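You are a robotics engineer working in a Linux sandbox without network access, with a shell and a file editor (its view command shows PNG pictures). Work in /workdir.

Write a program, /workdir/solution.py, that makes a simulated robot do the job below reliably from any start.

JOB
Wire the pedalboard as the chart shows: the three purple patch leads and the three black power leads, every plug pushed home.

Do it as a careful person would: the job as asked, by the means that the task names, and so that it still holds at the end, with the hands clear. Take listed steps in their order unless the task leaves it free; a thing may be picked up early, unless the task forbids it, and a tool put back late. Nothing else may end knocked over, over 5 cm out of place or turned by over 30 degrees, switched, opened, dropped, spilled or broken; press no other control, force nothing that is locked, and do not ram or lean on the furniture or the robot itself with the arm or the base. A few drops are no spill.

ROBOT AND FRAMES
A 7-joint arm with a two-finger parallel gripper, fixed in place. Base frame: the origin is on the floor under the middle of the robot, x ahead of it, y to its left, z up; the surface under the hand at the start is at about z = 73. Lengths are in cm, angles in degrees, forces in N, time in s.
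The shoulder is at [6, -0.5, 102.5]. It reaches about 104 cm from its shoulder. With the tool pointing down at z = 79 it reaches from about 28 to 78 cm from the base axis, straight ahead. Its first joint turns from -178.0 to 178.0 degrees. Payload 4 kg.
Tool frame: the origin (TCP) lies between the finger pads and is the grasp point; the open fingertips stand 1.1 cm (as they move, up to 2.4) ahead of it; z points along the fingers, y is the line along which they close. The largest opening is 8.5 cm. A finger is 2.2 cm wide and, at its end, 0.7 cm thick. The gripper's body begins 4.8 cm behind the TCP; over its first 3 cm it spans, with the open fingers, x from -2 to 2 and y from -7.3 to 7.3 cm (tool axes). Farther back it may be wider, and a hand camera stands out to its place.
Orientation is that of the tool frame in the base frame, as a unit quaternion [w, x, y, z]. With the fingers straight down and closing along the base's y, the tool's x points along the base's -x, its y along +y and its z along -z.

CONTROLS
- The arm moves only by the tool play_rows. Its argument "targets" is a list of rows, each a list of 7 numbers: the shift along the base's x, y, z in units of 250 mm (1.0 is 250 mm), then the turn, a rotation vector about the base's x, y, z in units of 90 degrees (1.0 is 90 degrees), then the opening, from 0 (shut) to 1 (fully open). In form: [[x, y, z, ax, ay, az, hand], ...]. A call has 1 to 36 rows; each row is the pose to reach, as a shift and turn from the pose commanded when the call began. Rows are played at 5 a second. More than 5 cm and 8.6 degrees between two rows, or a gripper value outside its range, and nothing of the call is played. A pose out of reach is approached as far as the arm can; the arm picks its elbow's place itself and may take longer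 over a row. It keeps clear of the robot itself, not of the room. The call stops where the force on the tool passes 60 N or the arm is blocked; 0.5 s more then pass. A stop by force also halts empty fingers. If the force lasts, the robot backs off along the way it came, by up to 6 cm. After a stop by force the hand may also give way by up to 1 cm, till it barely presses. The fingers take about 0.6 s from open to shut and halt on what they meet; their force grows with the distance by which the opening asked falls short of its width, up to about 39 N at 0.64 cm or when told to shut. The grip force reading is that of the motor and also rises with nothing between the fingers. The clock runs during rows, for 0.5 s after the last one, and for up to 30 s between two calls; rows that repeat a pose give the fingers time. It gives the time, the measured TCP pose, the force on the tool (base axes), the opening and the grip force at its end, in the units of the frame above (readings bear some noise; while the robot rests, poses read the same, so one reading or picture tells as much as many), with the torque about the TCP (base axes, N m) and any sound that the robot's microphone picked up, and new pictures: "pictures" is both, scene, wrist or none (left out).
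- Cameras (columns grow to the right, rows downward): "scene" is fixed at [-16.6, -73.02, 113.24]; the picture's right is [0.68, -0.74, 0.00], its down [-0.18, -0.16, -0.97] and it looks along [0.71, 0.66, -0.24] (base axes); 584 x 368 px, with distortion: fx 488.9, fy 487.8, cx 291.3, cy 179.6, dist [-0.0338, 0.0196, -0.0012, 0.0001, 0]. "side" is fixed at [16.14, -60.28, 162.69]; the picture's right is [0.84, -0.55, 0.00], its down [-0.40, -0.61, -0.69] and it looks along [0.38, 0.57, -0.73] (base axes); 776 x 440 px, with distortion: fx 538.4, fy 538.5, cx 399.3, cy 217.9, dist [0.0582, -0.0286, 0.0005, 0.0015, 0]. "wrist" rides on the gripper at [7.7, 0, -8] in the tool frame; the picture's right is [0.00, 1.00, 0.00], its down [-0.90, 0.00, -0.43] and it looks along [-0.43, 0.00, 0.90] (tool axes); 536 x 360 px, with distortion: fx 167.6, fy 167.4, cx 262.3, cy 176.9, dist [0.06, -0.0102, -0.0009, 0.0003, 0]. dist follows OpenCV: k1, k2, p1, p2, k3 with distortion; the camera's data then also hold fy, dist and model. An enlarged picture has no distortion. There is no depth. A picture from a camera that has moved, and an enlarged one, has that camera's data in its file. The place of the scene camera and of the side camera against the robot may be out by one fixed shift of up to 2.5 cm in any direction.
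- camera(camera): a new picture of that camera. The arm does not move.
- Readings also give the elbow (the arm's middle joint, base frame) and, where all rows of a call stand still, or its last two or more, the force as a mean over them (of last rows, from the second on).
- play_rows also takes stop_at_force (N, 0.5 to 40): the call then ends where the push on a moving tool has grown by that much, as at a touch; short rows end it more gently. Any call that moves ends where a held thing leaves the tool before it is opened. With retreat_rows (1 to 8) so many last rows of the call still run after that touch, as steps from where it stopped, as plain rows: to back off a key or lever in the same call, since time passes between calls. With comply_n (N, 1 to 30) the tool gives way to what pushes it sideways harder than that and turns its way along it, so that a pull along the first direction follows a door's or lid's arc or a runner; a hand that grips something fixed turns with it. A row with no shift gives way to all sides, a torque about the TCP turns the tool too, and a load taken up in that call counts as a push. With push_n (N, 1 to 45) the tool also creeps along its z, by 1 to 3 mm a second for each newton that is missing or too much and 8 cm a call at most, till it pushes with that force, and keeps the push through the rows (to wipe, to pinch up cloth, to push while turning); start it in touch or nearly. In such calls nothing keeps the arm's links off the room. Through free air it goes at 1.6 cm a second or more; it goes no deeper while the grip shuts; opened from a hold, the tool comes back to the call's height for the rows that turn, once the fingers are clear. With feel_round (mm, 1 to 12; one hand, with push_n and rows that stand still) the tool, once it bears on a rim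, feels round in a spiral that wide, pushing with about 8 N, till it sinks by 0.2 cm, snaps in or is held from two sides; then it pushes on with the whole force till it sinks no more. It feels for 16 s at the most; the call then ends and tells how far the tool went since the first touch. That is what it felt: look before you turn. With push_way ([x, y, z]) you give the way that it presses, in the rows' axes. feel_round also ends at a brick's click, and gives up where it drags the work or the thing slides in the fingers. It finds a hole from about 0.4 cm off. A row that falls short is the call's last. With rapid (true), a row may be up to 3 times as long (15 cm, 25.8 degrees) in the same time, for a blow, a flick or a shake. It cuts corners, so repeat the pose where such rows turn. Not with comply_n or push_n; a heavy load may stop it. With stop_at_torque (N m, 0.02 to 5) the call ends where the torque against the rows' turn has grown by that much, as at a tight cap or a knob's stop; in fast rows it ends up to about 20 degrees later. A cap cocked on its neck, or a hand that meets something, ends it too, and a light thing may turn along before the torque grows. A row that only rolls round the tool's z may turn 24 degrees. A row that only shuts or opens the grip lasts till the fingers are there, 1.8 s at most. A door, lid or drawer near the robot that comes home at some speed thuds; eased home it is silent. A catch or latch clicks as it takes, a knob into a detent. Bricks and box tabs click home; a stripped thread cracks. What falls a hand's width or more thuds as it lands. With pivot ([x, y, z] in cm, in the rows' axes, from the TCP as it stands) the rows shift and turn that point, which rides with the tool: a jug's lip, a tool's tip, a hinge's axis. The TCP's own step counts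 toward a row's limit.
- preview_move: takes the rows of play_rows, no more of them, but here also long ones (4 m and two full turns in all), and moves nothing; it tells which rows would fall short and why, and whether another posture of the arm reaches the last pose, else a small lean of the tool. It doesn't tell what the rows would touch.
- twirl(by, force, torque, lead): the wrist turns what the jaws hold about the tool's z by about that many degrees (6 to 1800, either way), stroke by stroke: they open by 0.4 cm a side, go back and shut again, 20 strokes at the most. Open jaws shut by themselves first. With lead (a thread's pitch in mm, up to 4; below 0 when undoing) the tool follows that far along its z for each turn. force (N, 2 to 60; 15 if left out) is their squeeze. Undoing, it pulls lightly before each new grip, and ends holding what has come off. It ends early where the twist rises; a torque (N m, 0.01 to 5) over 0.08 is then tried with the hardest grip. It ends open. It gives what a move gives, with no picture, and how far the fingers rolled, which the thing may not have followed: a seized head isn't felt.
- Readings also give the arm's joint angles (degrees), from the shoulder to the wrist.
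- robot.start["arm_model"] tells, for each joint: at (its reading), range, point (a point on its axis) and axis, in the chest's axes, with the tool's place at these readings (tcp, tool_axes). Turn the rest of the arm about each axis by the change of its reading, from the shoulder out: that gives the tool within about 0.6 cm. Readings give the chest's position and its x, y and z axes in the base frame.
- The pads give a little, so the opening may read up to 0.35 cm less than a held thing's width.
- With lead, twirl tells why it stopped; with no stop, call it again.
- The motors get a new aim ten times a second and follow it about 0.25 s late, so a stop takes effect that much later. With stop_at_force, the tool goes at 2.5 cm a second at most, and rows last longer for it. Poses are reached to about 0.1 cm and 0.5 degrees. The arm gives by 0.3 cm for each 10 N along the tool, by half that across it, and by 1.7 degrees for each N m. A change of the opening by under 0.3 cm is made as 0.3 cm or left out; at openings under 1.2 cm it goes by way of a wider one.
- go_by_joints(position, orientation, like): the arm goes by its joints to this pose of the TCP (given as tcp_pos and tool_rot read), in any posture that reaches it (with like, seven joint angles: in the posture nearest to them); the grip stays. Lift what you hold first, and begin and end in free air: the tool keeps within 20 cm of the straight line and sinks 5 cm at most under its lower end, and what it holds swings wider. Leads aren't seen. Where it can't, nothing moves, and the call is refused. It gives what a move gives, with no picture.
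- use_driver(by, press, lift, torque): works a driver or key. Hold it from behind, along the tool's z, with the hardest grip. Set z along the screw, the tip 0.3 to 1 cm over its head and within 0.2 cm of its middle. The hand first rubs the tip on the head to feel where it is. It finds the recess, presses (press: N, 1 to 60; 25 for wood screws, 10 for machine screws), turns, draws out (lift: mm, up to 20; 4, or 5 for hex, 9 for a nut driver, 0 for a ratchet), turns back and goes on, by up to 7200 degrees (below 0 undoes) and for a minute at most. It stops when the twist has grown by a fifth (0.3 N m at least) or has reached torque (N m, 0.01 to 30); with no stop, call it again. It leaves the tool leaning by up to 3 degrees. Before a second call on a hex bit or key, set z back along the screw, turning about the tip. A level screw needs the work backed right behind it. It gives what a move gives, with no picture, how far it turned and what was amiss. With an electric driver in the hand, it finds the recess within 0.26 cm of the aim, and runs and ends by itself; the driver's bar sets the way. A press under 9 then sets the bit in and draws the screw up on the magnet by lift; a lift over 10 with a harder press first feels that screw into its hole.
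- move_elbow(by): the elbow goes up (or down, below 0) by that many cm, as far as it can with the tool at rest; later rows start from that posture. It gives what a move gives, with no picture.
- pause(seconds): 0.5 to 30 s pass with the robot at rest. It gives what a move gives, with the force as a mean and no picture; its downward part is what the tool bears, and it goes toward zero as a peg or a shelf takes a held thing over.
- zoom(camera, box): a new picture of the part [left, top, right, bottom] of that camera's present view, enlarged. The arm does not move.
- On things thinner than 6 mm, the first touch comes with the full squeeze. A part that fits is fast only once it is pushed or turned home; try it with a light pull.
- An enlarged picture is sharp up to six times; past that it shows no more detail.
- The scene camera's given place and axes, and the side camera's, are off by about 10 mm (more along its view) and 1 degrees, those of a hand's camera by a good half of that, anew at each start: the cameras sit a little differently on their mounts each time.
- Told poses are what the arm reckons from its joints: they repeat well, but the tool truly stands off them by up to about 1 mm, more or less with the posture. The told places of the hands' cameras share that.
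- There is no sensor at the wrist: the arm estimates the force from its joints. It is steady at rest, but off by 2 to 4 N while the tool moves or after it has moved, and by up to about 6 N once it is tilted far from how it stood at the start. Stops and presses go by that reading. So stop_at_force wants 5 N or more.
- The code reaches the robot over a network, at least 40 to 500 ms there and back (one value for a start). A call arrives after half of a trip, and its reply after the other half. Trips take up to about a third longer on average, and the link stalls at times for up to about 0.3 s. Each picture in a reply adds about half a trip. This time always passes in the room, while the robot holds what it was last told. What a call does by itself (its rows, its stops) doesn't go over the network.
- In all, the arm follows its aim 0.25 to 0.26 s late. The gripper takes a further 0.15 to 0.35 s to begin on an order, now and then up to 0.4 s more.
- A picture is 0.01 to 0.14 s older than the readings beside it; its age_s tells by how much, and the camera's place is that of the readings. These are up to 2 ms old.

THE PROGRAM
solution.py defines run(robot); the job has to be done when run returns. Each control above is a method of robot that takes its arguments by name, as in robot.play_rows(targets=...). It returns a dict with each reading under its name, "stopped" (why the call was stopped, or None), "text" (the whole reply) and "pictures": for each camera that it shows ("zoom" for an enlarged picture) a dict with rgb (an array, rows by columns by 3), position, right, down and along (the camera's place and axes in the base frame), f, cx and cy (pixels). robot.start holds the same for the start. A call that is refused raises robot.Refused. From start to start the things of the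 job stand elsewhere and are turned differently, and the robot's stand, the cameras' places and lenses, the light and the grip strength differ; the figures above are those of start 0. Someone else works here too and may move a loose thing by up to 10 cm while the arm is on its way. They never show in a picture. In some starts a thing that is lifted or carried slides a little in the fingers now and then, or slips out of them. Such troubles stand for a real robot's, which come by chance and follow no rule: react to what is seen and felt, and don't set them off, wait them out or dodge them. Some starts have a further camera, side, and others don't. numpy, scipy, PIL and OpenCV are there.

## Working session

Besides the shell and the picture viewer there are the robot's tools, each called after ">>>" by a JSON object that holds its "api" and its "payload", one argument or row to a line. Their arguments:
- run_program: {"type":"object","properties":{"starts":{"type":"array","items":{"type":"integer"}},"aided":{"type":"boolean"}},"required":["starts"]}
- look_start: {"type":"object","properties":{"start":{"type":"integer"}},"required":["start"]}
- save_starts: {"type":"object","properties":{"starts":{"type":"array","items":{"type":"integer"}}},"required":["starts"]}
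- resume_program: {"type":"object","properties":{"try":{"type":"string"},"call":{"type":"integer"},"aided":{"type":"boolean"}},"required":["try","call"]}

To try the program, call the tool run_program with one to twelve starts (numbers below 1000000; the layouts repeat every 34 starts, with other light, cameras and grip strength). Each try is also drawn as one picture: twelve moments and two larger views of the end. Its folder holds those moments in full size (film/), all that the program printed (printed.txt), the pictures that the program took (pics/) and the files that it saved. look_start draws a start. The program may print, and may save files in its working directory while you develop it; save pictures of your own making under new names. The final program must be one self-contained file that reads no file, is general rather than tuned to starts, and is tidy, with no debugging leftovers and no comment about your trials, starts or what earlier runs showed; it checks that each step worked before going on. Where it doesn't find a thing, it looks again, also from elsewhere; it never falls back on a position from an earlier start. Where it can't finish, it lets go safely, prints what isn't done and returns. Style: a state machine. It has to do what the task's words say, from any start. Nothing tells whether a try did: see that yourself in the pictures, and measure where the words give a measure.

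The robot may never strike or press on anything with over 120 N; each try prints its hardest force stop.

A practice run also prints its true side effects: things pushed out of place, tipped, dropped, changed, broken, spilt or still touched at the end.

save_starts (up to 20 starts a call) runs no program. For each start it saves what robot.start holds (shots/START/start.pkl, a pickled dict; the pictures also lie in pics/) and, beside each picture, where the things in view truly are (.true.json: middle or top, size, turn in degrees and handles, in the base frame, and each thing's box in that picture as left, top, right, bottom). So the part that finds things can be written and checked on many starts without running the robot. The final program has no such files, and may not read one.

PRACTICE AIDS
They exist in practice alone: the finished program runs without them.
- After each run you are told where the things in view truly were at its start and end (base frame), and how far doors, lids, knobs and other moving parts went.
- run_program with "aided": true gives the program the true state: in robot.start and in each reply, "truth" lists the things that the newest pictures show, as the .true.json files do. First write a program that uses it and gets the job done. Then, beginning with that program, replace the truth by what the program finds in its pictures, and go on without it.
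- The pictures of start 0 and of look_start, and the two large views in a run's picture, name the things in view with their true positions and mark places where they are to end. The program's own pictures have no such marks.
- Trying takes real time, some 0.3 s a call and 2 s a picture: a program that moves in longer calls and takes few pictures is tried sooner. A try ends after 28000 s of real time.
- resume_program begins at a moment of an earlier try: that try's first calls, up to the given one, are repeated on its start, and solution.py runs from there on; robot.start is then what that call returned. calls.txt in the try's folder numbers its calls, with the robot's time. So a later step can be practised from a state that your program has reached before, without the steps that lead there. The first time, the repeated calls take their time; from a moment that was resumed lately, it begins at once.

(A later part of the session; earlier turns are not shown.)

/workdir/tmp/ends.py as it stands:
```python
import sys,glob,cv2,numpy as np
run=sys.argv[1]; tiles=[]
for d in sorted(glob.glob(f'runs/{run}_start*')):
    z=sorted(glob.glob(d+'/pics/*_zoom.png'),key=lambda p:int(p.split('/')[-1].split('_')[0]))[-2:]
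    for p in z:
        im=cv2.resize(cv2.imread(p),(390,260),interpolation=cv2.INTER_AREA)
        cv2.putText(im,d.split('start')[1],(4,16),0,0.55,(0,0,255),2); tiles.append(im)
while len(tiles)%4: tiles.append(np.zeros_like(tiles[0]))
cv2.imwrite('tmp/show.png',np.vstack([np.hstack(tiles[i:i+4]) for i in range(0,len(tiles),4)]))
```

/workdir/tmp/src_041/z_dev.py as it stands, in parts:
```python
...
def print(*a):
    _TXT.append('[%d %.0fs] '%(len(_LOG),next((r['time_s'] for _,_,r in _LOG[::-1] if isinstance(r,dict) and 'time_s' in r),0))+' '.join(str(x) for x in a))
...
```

>>> {"api": "run_program", "payload": {
  "starts": [744672,754873,765074,775275,785476,795677,805878,816079,826280,836481]
}}

```text
start 744672: the program ran to its end; ended at 742 s after 422 calls; force stops 0; side effects: none; picture: runs/043_start744672/film.png
truly, at the start (base frame, cm): purple patch lead middle [34.1, 80.5, 73.3]; purple jack plug middle [42.0, 72.8, 73.6], turned -145.0 degrees; purple jack plug middle [38.5, 70.4, 73.6], turned -145.0 degrees; purple patch lead middle [17.6, 56.5, 74.5]; purple jack plug middle [23.7, 65.6, 74.8], turned -45.0 degrees; purple jack plug middle [26.7, 62.7, 74.8], turned -45.0 degrees; purple patch lead middle [20.8, 39.2, 74.5]; purple jack plug middle [29.9, 33.0, 74.8], turned -135.0 degrees; purple jack plug middle [27.0, 30.1, 74.8], turned -135.0 degrees; black power lead middle [47.9, 12.3, 74.5]; black power plug middle [38.4, 18.7, 74.8], turned 45.0 degrees; black power plug middle [41.4, 21.7, 74.8], turned 45.0 degrees; black power lead middle [83.2, 21.5, 73.3]; black power plug middle [76.8, 30.9, 73.6], turned 23.0 degrees; black power plug middle [80.6, 32.6, 73.6], turned 23.0 degrees; black power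 lead middle [65.0, 10.5, 74.5]
truly, at the end (base frame, cm): purple patch lead middle [22.5, 41.7, 76.5]; purple jack plug middle [28.1, 50.8, 78.5], turned -45.0 degrees; purple jack plug middle [31.6, 47.3, 78.5], turned -45.0 degrees; purple patch lead middle [45.4, 18.6, 76.8]; purple jack plug middle [51.4, 27.5, 78.5], turned -45.0 degrees; purple jack plug middle [54.5, 24.4, 78.5], turned -45.0 degrees; purple patch lead middle [34.8, 30.6, 76.3]; purple jack plug middle [36.0, 42.9, 78.5], turned -45.0 degrees; purple jack plug middle [47.0, 31.9, 78.5], turned -45.0 degrees; black power lead middle [36.3, 26.8, 76.3]; black power plug middle [38.8, 39.1, 78.5], turned -45.0 degrees; black power plug middle [48.7, 29.2, 78.5], turned -45.0 degrees; black power lead middle [32.4, 33.0, 76.9]; black power plug middle [43.2, 34.7, 78.5], turned 133.0 degrees; black power plug middle [33.3, 44.6, 78.5], turned 135.0 degrees; black power lead middle [41.8, 22.6, 76.7]
All six leads are plugged in.

start 754873: the program ran to its end; ended at 751 s after 409 calls; force stops 0; side effects: none; picture: runs/043_start754873/film.png
truly, at the start (base frame, cm): purple patch lead middle [75.0, 27.3, 73.3]; purple jack plug middle [75.4, 16.2, 73.6], turned 171.0 degrees; purple jack plug middle [71.3, 16.9, 73.6], turned 171.0 degrees; purple patch lead middle [43.5, 20.6, 74.5]; purple jack plug middle [54.4, 22.7, 74.8], turned -90.0 degrees; purple jack plug middle [54.3, 18.5, 74.8], turned -90.0 degrees; purple patch lead middle [33.4, 6.2, 74.5]; purple jack plug middle [35.5, -4.6, 74.8], turned 180.0 degrees; purple jack plug middle [31.3, -4.6, 74.8], turned 180.0 degrees; black power lead middle [33.3, -32.0, 74.5]; black power plug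 middle [31.2, -20.7, 74.8], turned 0.0 degrees; black power plug middle [35.4, -20.8, 74.8], turned 0.0 degrees; black power lead middle [69.6, -49.9, 73.3]; black power plug middle [68.4, -38.6, 73.6], turned -5.0 degrees; black power plug middle [72.6, -38.9, 73.6], turned -5.0 degrees; black power lead middle [44.1, -45.4, 74.5]
truly, at the end (base frame, cm): purple patch lead middle [36.3, 6.3, 76.5]; purple jack plug middle [46.7, 9.1, 78.5], turned -90.0 degrees; purple jack plug middle [46.7, 4.2, 78.5], turned -90.0 degrees; purple patch lead middle [36.1, -25.8, 76.8]; purple jack plug middle [46.5, -23.8, 78.5], turned -91.0 degrees; purple jack plug middle [46.6, -28.2, 78.5], turned -90.0 degrees; purple patch lead middle [37.1, -9.8, 76.4]; purple jack plug middle [46.7, -2.0, 78.5], turned -90.0 degrees; purple jack plug middle [46.6, -17.6, 78.5], turned -91.0 degrees; black power lead middle [35.5, -13.4, 76.4]; black power plug middle [46.0, -6.7, 78.5], turned -90.0 degrees; black power plug middle [46.0, -20.7, 78.5], turned -91.0 degrees; black power lead middle [37.0, -6.3, 77.2]; black power plug middle [46.1, 1.1, 78.5], turned -89.0 degrees; black power plug middle [46.0, -12.9, 78.5], turned -92.0 degrees; black power lead middle [36.4, -20.4, 76.6]
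All six leads are plugged in.

start 765074: the program ran to its end; ended at 822 s after 404 calls; force stops 0; side effects: none; picture: runs/043_start765074/film.png
truly, at the start (base frame, cm): purple patch lead middle [65.6, 27.8, 73.3]; purple jack plug middle [68.5, 17.2, 73.6], turned -176.0 degrees; purple jack plug middle [64.3, 16.9, 73.6], turned -176.0 degrees; purple patch lead middle [43.5, 19.6, 74.5]; purple jack plug middle [54.3, 21.8, 74.8], turned -90.0 degrees; purple jack plug middle [54.4, 17.5, 74.8], turned -90.0 degrees; purple patch lead middle [33.6, 5.1, 74.5]; purple jack plug middle [35.8, -5.7, 74.8], turned -180.0 degrees; purple jack plug middle [31.6, -5.8, 74.8], turned -180.0 degrees; black power lead middle [33.8, -33.1, 74.5]; black power plug middle [31.6, -21.9, 74.8], turned 0.0 degrees; black power plug middle [35.8, -21.9, 74.8], turned 0.0 degrees; black power lead middle [66.8, -51.2, 73.3]; black power plug middle [69.1, -40.0, 73.6], turned -22.0 degrees; black power plug middle [73.0, -41.6, 73.6], turned -22.0 degrees; black power lead middle [44.7, -46.4, 74.5]
truly, at the end (base frame, cm): purple patch lead middle [36.5, 5.4, 76.5]; purple jack plug middle [47.0, 8.1, 78.5], turned -90.0 degrees; purple jack plug middle [46.9, 3.2, 78.5], turned -90.0 degrees; purple patch lead middle [36.6, -26.9, 76.8]; purple jack plug middle [47.1, -24.8, 78.5], turned -90.0 degrees; purple jack plug middle [47.2, -29.2, 78.5], turned -90.0 degrees; purple patch lead middle [37.4, -10.9, 76.4]; purple jack plug middle [46.9, -3.0, 78.5], turned -90.0 degrees; purple jack plug middle [47.1, -18.6, 78.5], turned -90.0 degrees; black power lead middle [35.8, -14.6, 76.3]; black power plug middle [46.3, -7.7, 78.5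], turned -90.0 degrees; black power plug middle [46.4, -21.7, 78.5], turned -90.0 degrees; black power lead middle [37.3, -7.4, 77.0]; black power plug middle [46.4, -13.9, 78.5], turned -83.0 degrees; black power plug middle [46.3, 0.1, 78.5], turned 91.0 degrees; black power lead middle [36.8, -21.6, 76.6]
All six leads are plugged in.

start 775275: the program ran to its end; ended at 718 s after 399 calls; force stops 0; side effects: none; picture: runs/043_start775275/film.png
truly, at the start (base frame, cm): purple patch lead middle [73.6, 42.9, 73.3]; purple jack plug middle [74.9, 31.9, 73.6], turned 176.0 degrees; purple jack plug middle [70.7, 32.3, 73.6], turned 176.0 degrees; purple patch lead middle [44.1, 33.8, 74.5]; purple jack plug middle [55.0, 35.9, 74.8], turned -90.0 degrees; purple jack plug middle [54.9, 31.7, 74.8], turned -90.0 degrees; purple patch lead middle [34.0, 19.4, 74.5]; purple jack plug middle [36.1, 8.6, 74.8], turned 180.0 degrees; purple jack plug middle [31.9, 8.6, 74.8], turned 180.0 degrees; black power lead middle [33.9, -18.8, 74.5]; black power plug middle [31.8, -7.5, 74.8], turned 0.0 degrees; black power plug middle [36.0, -7.6, 74.8], turned 0.0 degrees; black power lead middle [69.8, -36.7, 73.3]; black power plug middle [67.1, -25.6, 73.6], turned 3.0 degrees; black power plug middle [71.3, -25.4, 73.6], turned 3.0 degrees; black power lead middle [44.6, -32.2, 74.5]
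truly, at the end (base frame, cm): purple patch lead middle [36.9, 19.8, 76.4]; purple jack plug middle [47.4, 22.3, 78.5], turned -91.0 degrees; purple jack plug middle [47.3, 17.4, 78.5], turned -90.0 degrees; purple patch lead middle [36.7, -12.5, 76.7]; purple jack plug middle [47.2, -10.6, 78.5], turned -90.0 degrees; purple jack plug middle [47.2, -15.0, 78.5], turned -90.0 degrees; purple patch lead middle [37.8, 3.4, 76.4]; purple jack plug middle [47.4, 11.2, 78.5], turned -90.0 degrees; purple jack plug middle [47.3, -4.4, 78.5], turned -91.0 degrees; black power lead middle [36.1, -0.2, 76.4]; black power plug middle [46.7, 6.5, 78.5], turned -90.0 degrees; black power plug middle [46.6, -7.5, 78.5], turned -91.0 degrees; black power lead middle [37.5, 7.6, 76.7]; black power plug middle [46.6, 0.3, 78.5], turned -91.0 degrees; black power plug middle [46.7, 14.3, 78.5], turned -90.0 degrees; black power lead middle [37.1, -7.3, 76.6]
All six leads are plugged in.

start 785476: the program ran to its end; ended at 745 s after 421 calls; force stops 0; side effects: none; picture: runs/043_start785476/film.png
truly, at the start (base frame, cm): purple patch lead middle [33.9, 73.5, 73.3]; purple jack plug middle [41.1, 65.2, 73.6], turned -150.0 degrees; purple jack plug middle [37.4, 63.1, 73.6], turned -150.0 degrees; purple patch lead middle [18.4, 51.0, 74.5]; purple jack plug middle [24.5, 60.2, 74.8], turned -45.0 degrees; purple jack plug middle [27.5, 57.2, 74.8], turned -45.0 degrees; purple patch lead middle [21.6, 33.7, 74.5]; purple jack plug middle [30.7, 27.6, 74.8], turned -135.0 degrees; purple jack plug middle [27.8, 24.6, 74.8], turned -135.0 degrees; black power lead middle [48.7, 6.9, 74.5]; black power plug middle [39.2, 13.3, 74.8], turned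 45.0 degrees; black power plug middle [42.2, 16.2, 74.8], turned 45.0 degrees; black power lead middle [84.4, 15.0, 73.3]; black power plug middle [76.1, 22.9, 73.6], turned 35.0 degrees; black power plug middle [79.6, 25.3, 73.6], turned 35.0 degrees; black power lead middle [65.8, 5.1, 74.5]
truly, at the end (base frame, cm): purple patch lead middle [23.3, 36.1, 76.5]; purple jack plug middle [28.9, 45.3, 78.5], turned -45.0 degrees; purple jack plug middle [32.3, 41.8, 78.5], turned -45.0 degrees; purple patch lead middle [46.2, 13.3, 76.8]; purple jack plug middle [52.2, 22.2, 78.5], turned -45.0 degrees; purple jack plug middle [55.3, 19.0, 78.5], turned -45.0 degrees; purple patch lead middle [35.6, 25.1, 76.3]; purple jack plug middle [36.8, 37.5, 78.5], turned -45.0 degrees; purple jack plug middle [47.8, 26.5, 78.5], turned -45.0 degrees; black power lead middle [37.0, 21.4, 76.3]; black power plug middle [39.6, 33.7, 78.5], turned -45.0 degrees; black power plug middle [49.5, 23.8, 78.5], turned -46.0 degrees; black power lead middle [33.1, 27.6, 76.8]; black power plug middle [44.0, 29.3, 78.5], turned 135.0 degrees; black power plug middle [34.1, 39.2, 78.5], turned 136.0 degrees; black power lead middle [42.6, 17.2, 76.7]
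All six leads are plugged in.

start 795677: the program ran to its end; ended at 784 s after 421 calls; force stops 0; side effects: none; picture: runs/043_start795677/film.png
truly, at the start (base frame, cm): purple patch lead middle [20.0, 77.8, 73.3]; purple jack plug middle [30.2, 73.8, 73.6], turned -123.0 degrees; purple jack plug middle [28.0, 70.3, 73.6], turned -123.0 degrees; purple patch lead middle [9.4, 58.2, 74.5]; purple jack plug middle [15.4, 67.4, 74.8], turned -45.0 degrees; purple jack plug middle [18.4, 64.5, 74.8], turned -44.0 degrees; purple patch lead middle [12.7, 40.9, 74.5]; purple jack plug middle [21.9, 34.9, 74.8], turned -135.0 degrees; purple jack plug middle [18.9, 31.9, 74.8], turned -134.0 degrees; black power lead middle [39.9, 14.3, 74.5]; black power plug middle [30.4, 20.6, 74.8], turned 45.0 degrees; black power plug middle [33.4, 23.6, 74.8], turned 46.0 degrees; black power lead middle [76.2, 21.6, 73.3]; black power plug middle [70.0, 31.4, 73.6], turned 17.0 degrees; black power plug middle [74.0, 32.7, 73.6], turned 17.0 degrees; black power lead middle [57.1, 12.6, 74.5]
truly, at the end (base frame, cm): purple patch lead middle [14.4, 43.4, 76.5]; purple jack plug middle [19.9, 52.6, 78.5], turned -45.0 degrees; purple jack plug middle [23.4, 49.2, 78.5], turned -45.0 degrees; purple patch lead middle [37.5, 20.6, 76.8]; purple jack plug middle [43.3, 29.5, 78.5], turned -45.0 degrees; purple jack plug middle [46.5, 26.4, 78.5], turned -45.0 degrees; purple patch lead middle [26.7, 32.4, 76.4]; purple jack plug middle [27.8, 44.7, 78.5], turned -44.0 degrees; purple jack plug middle [38.9, 33.8, 78.5], turned -45.0 degrees; black power lead middle [28.2, 28.7, 76.4]; black power plug middle [30.7, 41.0, 78.5], turned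 -44.0 degrees; black power plug middle [40.7, 31.2, 78.5], turned -45.0 degrees; black power lead middle [23.9, 34.9, 76.9]; black power plug middle [35.1, 36.7, 78.5], turned -44.0 degrees; black power plug middle [25.1, 46.5, 78.5], turned 135.0 degrees; black power lead middle [33.9, 24.5, 76.6]
All six leads are plugged in.

start 805878: the program ran to its end; ended at 730 s after 382 calls; force stops 0; side effects: none; picture: runs/043_start805878/film.png
truly, at the start (base frame, cm): purple patch lead middle [64.9, 39.3, 73.3]; purple jack plug middle [67.5, 28.6, 73.6], turned -177.0 degrees; purple jack plug middle [63.3, 28.4, 73.6], turned -177.0 degrees; purple patch lead middle [42.6, 30.6, 74.5]; purple jack plug middle [53.4, 32.7, 74.8], turned -90.0 degrees; purple jack plug middle [53.4, 28.5, 74.8], turned -90.0 degrees; purple patch lead middle [32.5, 16.2, 74.5]; purple jack plug middle [34.6, 5.4, 74.8], turned 180.0 degrees; purple jack plug middle [30.4, 5.4, 74.8], turned 180.0 degrees; black power lead middle [32.4, -21.9, 74.5]; black power plug middle [30.3, -10.7, 74.8], turned 0.0 degrees; black power plug middle [34.5, -10.7, 74.8], turned 0.0 degrees; black power lead middle [68.4, -38.5, 73.3]; black power plug middle [65.7, -27.4, 73.6], turned 3.0 degrees; black power plug middle [69.9, -27.2, 73.6], turned 3.0 degrees; black power lead middle [43.2, -35.4, 74.5]
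truly, at the end (base frame, cm): purple patch lead middle [35.6, 16.5, 76.4]; purple jack plug middle [46.0, 19.1, 78.5], turned -91.0 degrees; purple jack plug middle [46.0, 14.2, 78.5], turned -90.0 degrees; purple patch lead middle [35.3, -15.7, 76.7]; purple jack plug middle [45.9, -13.8, 78.5], turned -90.0 degrees; purple jack plug middle [45.7, -18.2, 78.5], turned -90.0 degrees; purple patch lead middle [36.3, 0.2, 76.4]; purple jack plug middle [45.9, 8.0, 78.5], turned -90.0 degrees; purple jack plug middle [45.8, -7.5, 78.5], turned -91.0 degrees; black power lead middle [34.6, -3.4, 76.4]; black power plug middle [45.2, 3.3, 78.5], turned -90.0 degrees; black power plug middle [45.2, -10.6, 78.5], turned -91.0 degrees; black power lead middle [36.0, 4.4, 76.8]; black power plug middle [45.2, -2.8, 78.5], turned -91.0 degrees; black power plug middle [45.2, 11.1, 78.5], turned -89.0 degrees; black power lead middle [35.6, -10.4, 76.6]
All six leads are plugged in.

start 816079: the program ran to its end; ended at 683 s after 383 calls; force stops 0; side effects: none; picture: runs/043_start816079/film.png
truly, at the start (base frame, cm): purple patch lead middle [72.3, 40.0, 73.3]; purple jack plug middle [72.6, 29.0, 73.6], turned 170.0 degrees; purple jack plug middle [68.4, 29.7, 73.6], turned 170.0 degrees; purple patch lead middle [43.0, 33.3, 74.5]; purple jack plug middle [53.9, 35.3, 74.8], turned -91.0 degrees; purple jack plug middle [53.8, 31.1, 74.8], turned -90.0 degrees; purple patch lead middle [32.9, 18.9, 74.5]; purple jack plug middle [34.9, 8.1, 74.8], turned 179.0 degrees; purple jack plug middle [30.7, 8.2, 74.8], turned 180.0 degrees; black power lead middle [32.6, -19.2, 74.5]; black power plug middle [30.5, -8.0, 74.8], turned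 -1.0 degrees; black power plug middle [34.7, -8.0, 74.8], turned -1.0 degrees; black power lead middle [64.5, -33.4, 73.3]; black power plug middle [65.0, -22.0, 73.6], turned -13.0 degrees; black power plug middle [69.0, -23.0, 73.6], turned -13.0 degrees; black power lead middle [43.2, -32.7, 74.5]
truly, at the end (base frame, cm): purple patch lead middle [35.8, 19.1, 76.5]; purple jack plug middle [46.2, 21.8, 78.5], turned -91.0 degrees; purple jack plug middle [46.2, 16.9, 78.5], turned -91.0 degrees; purple patch lead middle [35.4, -12.9, 76.7]; purple jack plug middle [46.0, -11.1, 78.5], turned -91.0 degrees; purple jack plug middle [45.8, -15.5, 78.5], turned -91.0 degrees; purple patch lead middle [36.4, 3.0, 76.4]; purple jack plug middle [46.1, 10.7, 78.5], turned -91.0 degrees; purple jack plug middle [46.0, -4.9, 78.5], turned -91.0 degrees; black power lead middle [34.9, -0.7, 76.3]; black power plug middle [45.4, 6.0, 78.5], turned -90.0 degrees; black power plug middle [45.3, -8.0, 78.5], turned -91.0 degrees; black power lead middle [36.2, 7.1, 76.7]; black power plug middle [45.4, -0.2, 78.5], turned -91.0 degrees; black power plug middle [45.5, 13.8, 78.5], turned -90.0 degrees; black power lead middle [35.8, -7.6, 76.6]
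All six leads are plugged in.

start 826280: the program ran to its end; ended at 719 s after 402 calls; force stops 0; side effects: none; picture: runs/043_start826280/film.png
truly, at the start (base frame, cm): purple patch lead middle [69.4, 31.6, 73.3]; purple jack plug middle [69.0, 20.6, 73.6], turned 167.0 degrees; purple jack plug middle [64.9, 21.5, 73.6], turned 167.0 degrees; purple patch lead middle [43.0, 25.4, 74.5]; purple jack plug middle [53.8, 27.6, 74.8], turned -90.0 degrees; purple jack plug middle [53.9, 23.4, 74.8], turned -90.0 degrees; purple patch lead middle [33.1, 10.9, 74.5]; purple jack plug middle [35.2, 0.1, 74.8], turned -180.0 degrees; purple jack plug middle [31.0, 0.1, 74.8], turned -180.0 degrees; black power lead middle [33.3, -27.2, 74.5]; black power plug middle [31.1, -16.0, 74.8], turned 0.0 degrees; black power plug middle [35.3, -16.0, 74.8], turned 0.0 degrees; black power lead middle [65.3, -47.8, 73.3]; black power plug middle [65.9, -36.4, 73.6], turned -14.0 degrees; black power plug middle [70.0, -37.4, 73.6], turned -14.0 degrees; black power lead middle [44.1, -40.6, 74.5]
truly, at the end (base frame, cm): purple patch lead middle [36.0, 11.2, 76.5]; purple jack plug middle [46.4, 14.0, 78.5], turned -90.0 degrees; purple jack plug middle [46.4, 9.1, 78.5], turned -90.0 degrees; purple patch lead middle [36.0, -21.0, 76.8]; purple jack plug middle [46.5, -18.9, 78.5], turned -90.0 degrees; purple jack plug middle [46.6, -23.3, 78.5], turned -90.0 degrees; purple patch lead middle [37.0, -5.1, 76.4]; purple jack plug middle [46.5, 2.9, 78.5], turned -90.0 degrees; purple jack plug middle [46.6, -12.7, 78.5], turned -90.0 degrees; black power lead middle [35.3, -8.7, 76.3]; black power plug middle [45.8, -1.8, 78.5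], turned -90.0 degrees; black power plug middle [45.9, -15.8, 78.5], turned -90.0 degrees; black power lead middle [36.8, -1.6, 76.9]; black power plug middle [45.8, -8.0, 78.5], turned 89.0 degrees; black power plug middle [45.8, 6.0, 78.5], turned 91.0 degrees; black power lead middle [36.3, -15.7, 76.6]
All six leads are plugged in.

start 836481: the program ran to its end; ended at 697 s after 404 calls; force stops 0; side effects: none; picture: runs/043_start836481/film.png
truly, at the start (base frame, cm): purple patch lead middle [74.1, 42.0, 73.3]; purple jack plug middle [73.1, 31.1, 73.6], turned 163.0 degrees; purple jack plug middle [69.0, 32.3, 73.6], turned 163.0 degrees; purple patch lead middle [42.4, 36.3, 74.5]; purple jack plug middle [53.1, 38.7, 74.8], turned -89.0 degrees; purple jack plug middle [53.2, 34.5, 74.8], turned -89.0 degrees; purple patch lead middle [32.7, 21.6, 74.5]; purple jack plug middle [35.1, 10.9, 74.8], turned -179.0 degrees; purple jack plug middle [30.9, 10.8, 74.8], turned -179.0 degrees; black power lead middle [33.7, -16.5, 74.5]; black power plug middle [31.3, -5.4, 74.8], turned 1.0 degrees; black power plug middle [35.5, -5.3, 74.8], turned 1.0 degrees; black power lead middle [73.7, -36.7, 73.3]; black power plug middle [66.9, -27.5, 73.6], turned 26.0 degrees; black power plug middle [70.7, -25.7, 73.6], turned 26.0 degrees; black power lead middle [44.8, -29.7, 74.5]
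truly, at the end (base frame, cm): purple patch lead middle [35.7, 22.1, 76.4]; purple jack plug middle [46.0, 24.9, 78.5], turned -89.0 degrees; purple jack plug middle [46.1, 20.0, 78.5], turned -89.0 degrees; purple patch lead middle [36.4, -10.2, 76.8]; purple jack plug middle [46.8, -8.0, 78.5], turned -89.0 degrees; purple jack plug middle [46.9, -12.4, 78.5], turned -89.0 degrees; purple patch lead middle [36.8, 5.8, 76.4]; purple jack plug middle [46.2, 13.8, 78.5], turned -89.0 degrees; purple jack plug middle [46.6, -1.8, 78.5], turned -89.0 degrees; black power lead middle [35.3, 2.1, 76.4]; black power plug middle [45.7, 9.1, 78.5], turned -89.0 degrees; black power plug middle [46.0, -4.9, 78.5], turned -90.0 degrees; black power lead middle [36.5, 10.0, 76.8]; black power plug middle [45.8, 2.9, 78.5], turned -89.0 degrees; black power plug middle [45.5, 16.9, 78.5], turned -88.0 degrees; black power lead middle [36.5, -4.9, 76.6]
All six leads are plugged in.
```

```bash
cd /workdir && python3 tmp/ends.py 043 && python3 - <<'E'
import cv2
im=cv2.imread('tmp/show.png'); cv2.imwrite('tmp/ends043.png',cv2.resize(im,None,fx=0.85,fy=0.85,interpolation=cv2.INTER_AREA))
E
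for d in runs/043_start*; do echo -n "$(basename $d) pauses $(grep -c pause $d/calls.txt); "; done; echo
cat > tmp/span.py <<'E'
import sys,glob,cv2,numpy as np
out=sys.argv[1]; tiles=[]
for a in sys.argv[2:]:
    run,lo,hi=a.split(':'); d='runs/'+run
    L=[l.split() for l in open(d+'/calls.txt') if l[0].isdigit()]
    calls=[int(l[0]) for l in L if l[3] in('zoom','camera')]
    pics=sorted([p for p in glob.glob(d+'/pics/*.png') if not p.split('/')[-1].startswith('000_')],key=lambda p:int(p.split('/')[-1].split('_')[0]))
    print(run,len(calls),len(pics))
    for c,p in zip(calls,pics):
        if int(lo)<=c<=int(hi):
            im=cv2.resize(cv2.imread(p),(255,170),interpolation=cv2.INTER_AREA)
            cv2.putText(im,f'{run[9:]} c{c}',(4,14),0,0.45,(0,0,255),1); tiles.append(im)
while len(tiles)%6: tiles.append(np.zeros_like(tiles[0]))
cv2.imwrite(out,np.vstack([np.hstack(tiles[i:i+6]) for i in range(0,len(tiles),6)]))
E
python3 tmp/span.py tmp/show.png 042_start683466:40:135 042_start652863:205:282
```

```text
043_start744672 pauses 24; 043_start754873 pauses 24; 043_start765074 pauses 24; 043_start775275 pauses 24; 043_start785476 pauses 24; 043_start795677 pauses 24; 043_start805878 pauses 24; 043_start816079 pauses 24; 043_start826280 pauses 24; 043_start836481 pauses 24; 
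042_start683466 129 129
042_start652863 129 129
```

View /workdir/tmp/ends043.png

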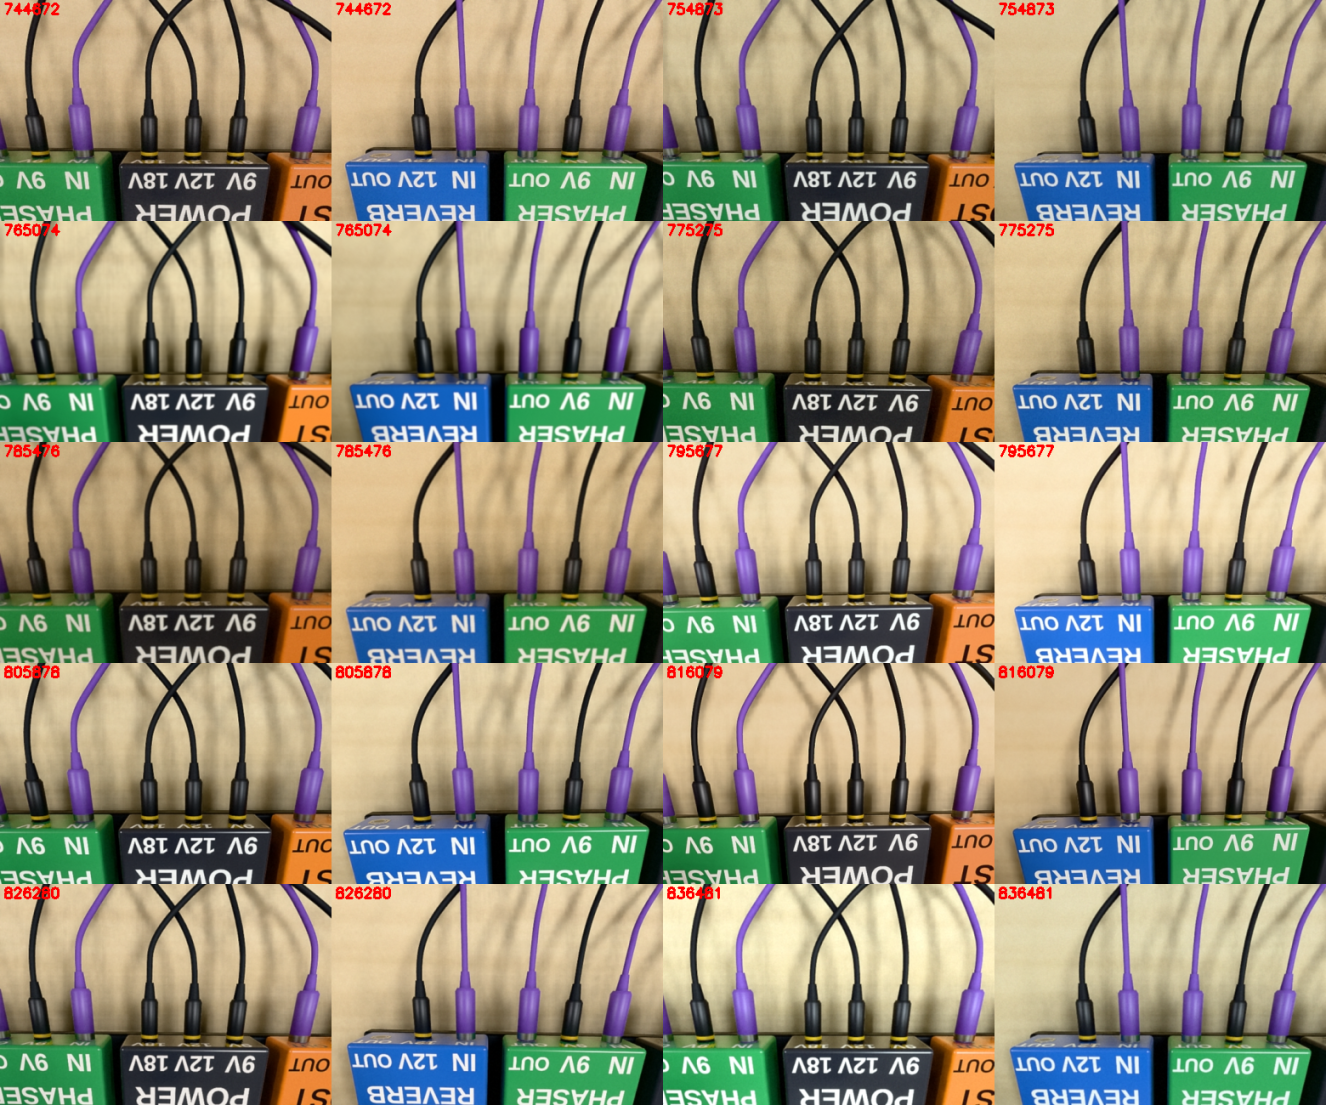

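View /workdir/tmp/show.png

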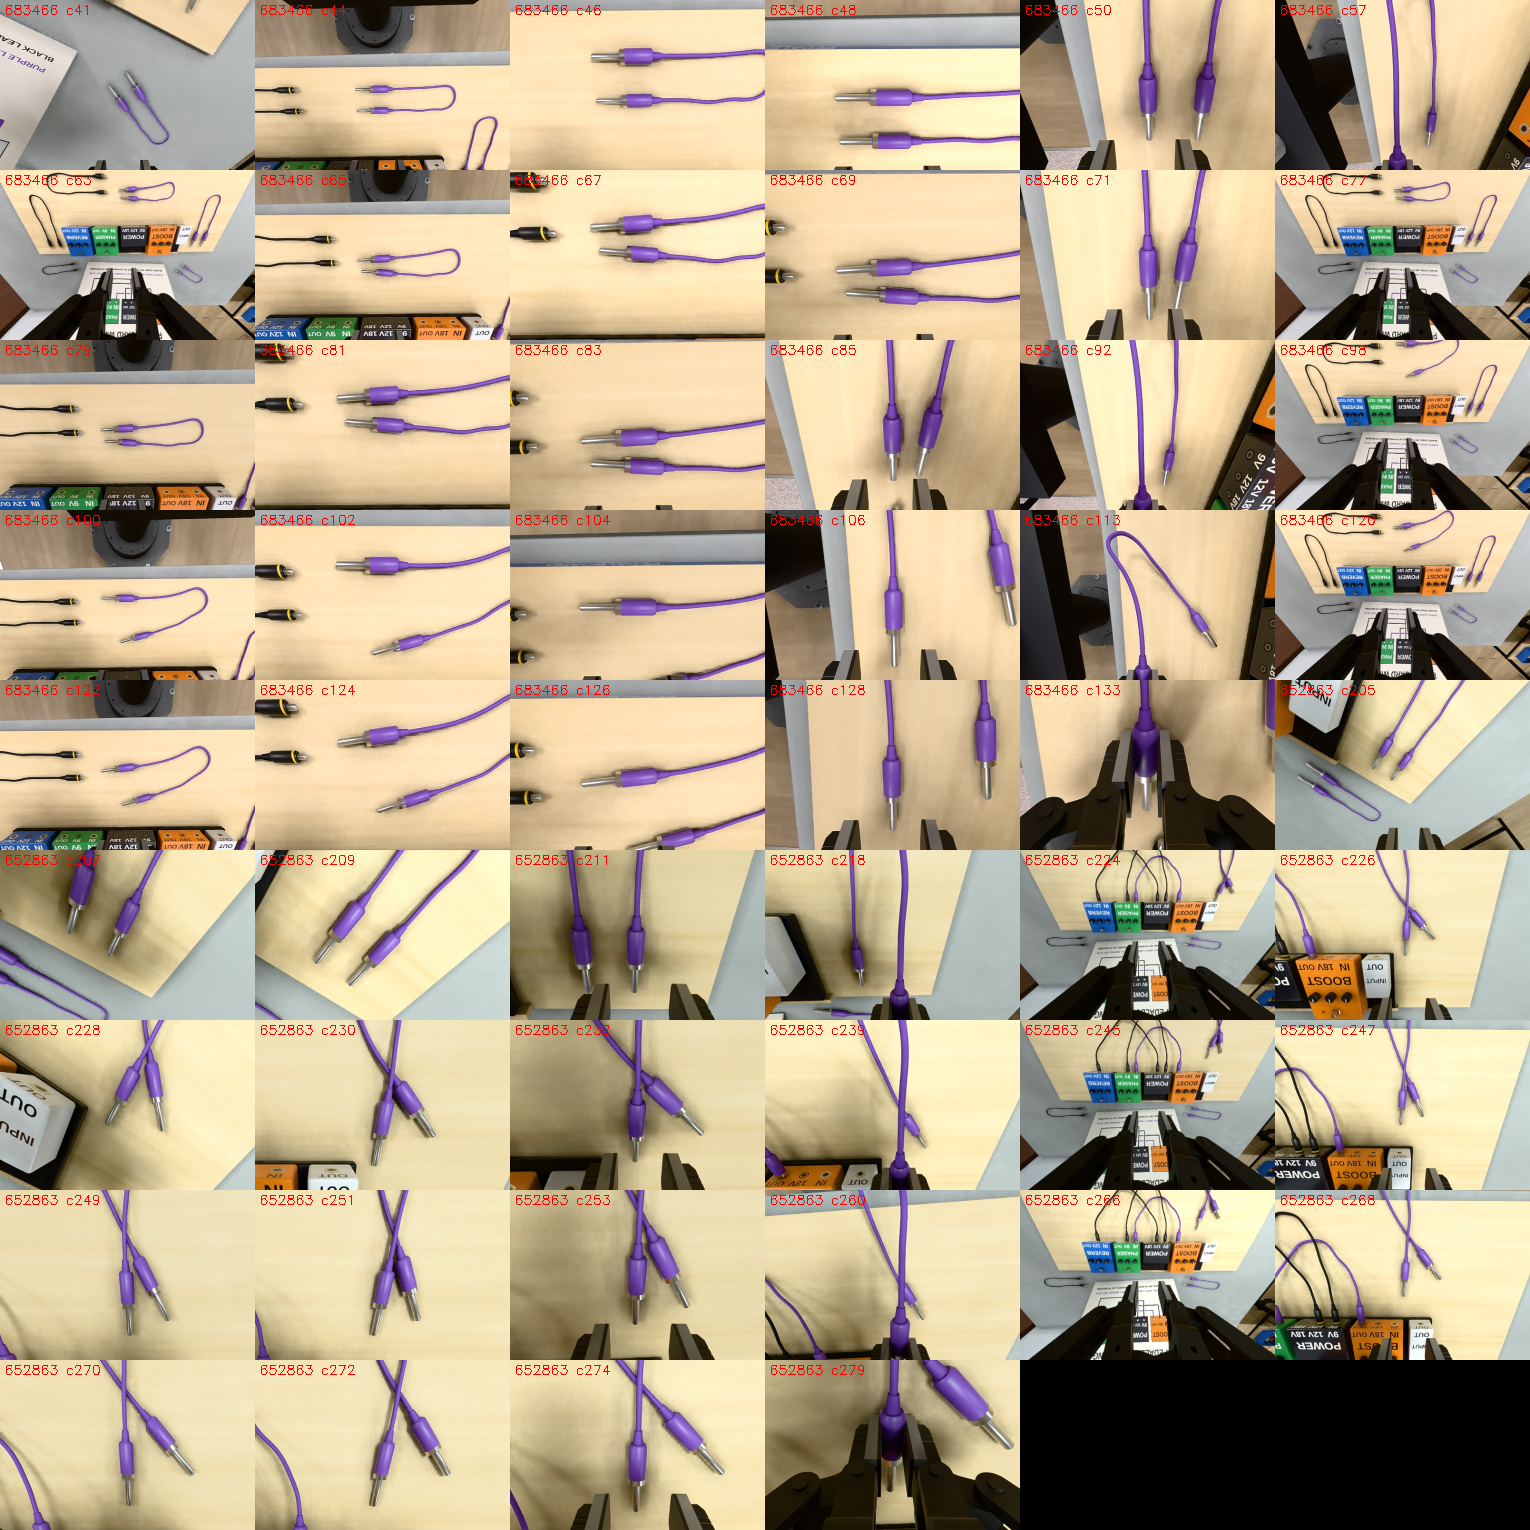

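```bash
cd /workdir && python3 tmp/span.py tmp/show.png 042_start714069:329:364 042_start724270:216:236 041_start612059:420:452 && python3 - <<'E'
import cv2
im=cv2.imread('/workdir/tmp/show.png'); print(im.shape)
E
cmp solution.py tmp/final_041.py && cmp solution.py runs/043_start836481/solution.py && echo same; grep -nE "open\(|pickle|truth|DEV|say\(|#" solution.py | head -30
```

```text
042_start714069 114 114
042_start724270 101 101
041_start612059 115 115
(510, 1530, 3)
same
24:# ---------------------------------------------------------------- the things of the job
47:# ---------------------------------------------------------------- geometry
119:# ---------------------------------------------------------------- pictures
203:# ---------------------------------------------------------------- finding the pedal row
346:# ---------------------------------------------------------------- finding plugs
600:# ---------------------------------------------------------------- the arm
758:# ---------------------------------------------------------------- the bench
829:# ---------------------------------------------------------------- planning a grasp
964:# ---------------------------------------------------------------- the job
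1044:    # ---- the link in hand
1066:    # ---- moving and looking
1167:    # ---- getting to know the bench
1239:    # ---- choosing and taking a plug
1430:    # ---- carrying it and pushing it home
1543:    # ---- the end
```

View /workdir/tmp/show.png

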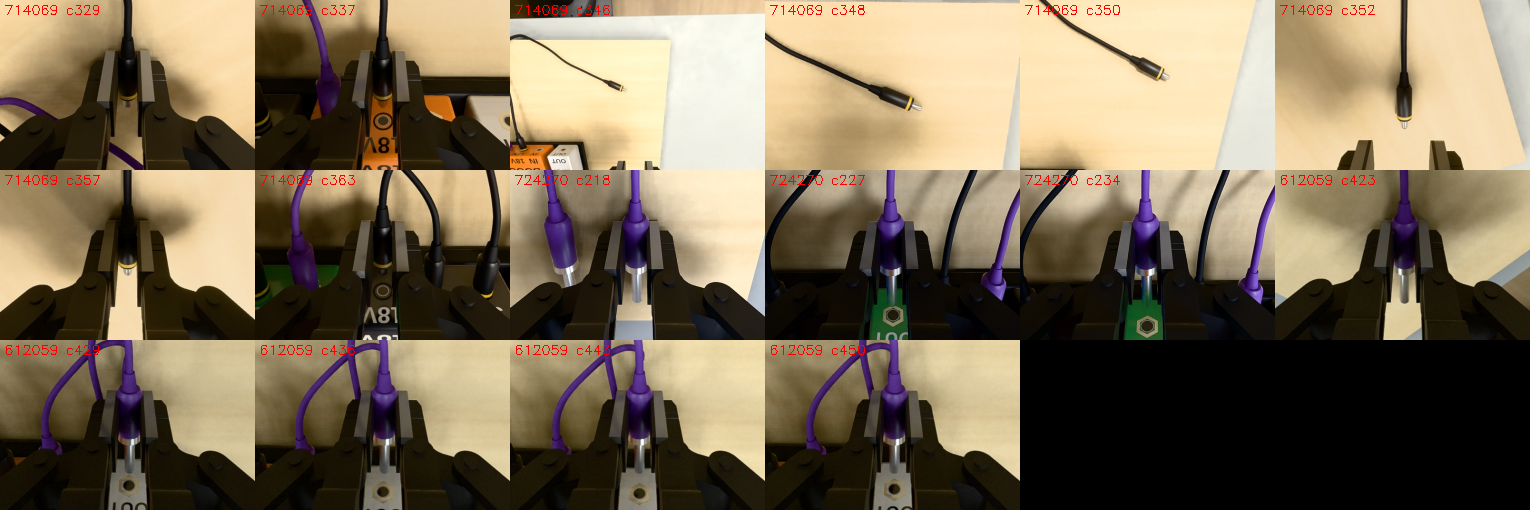

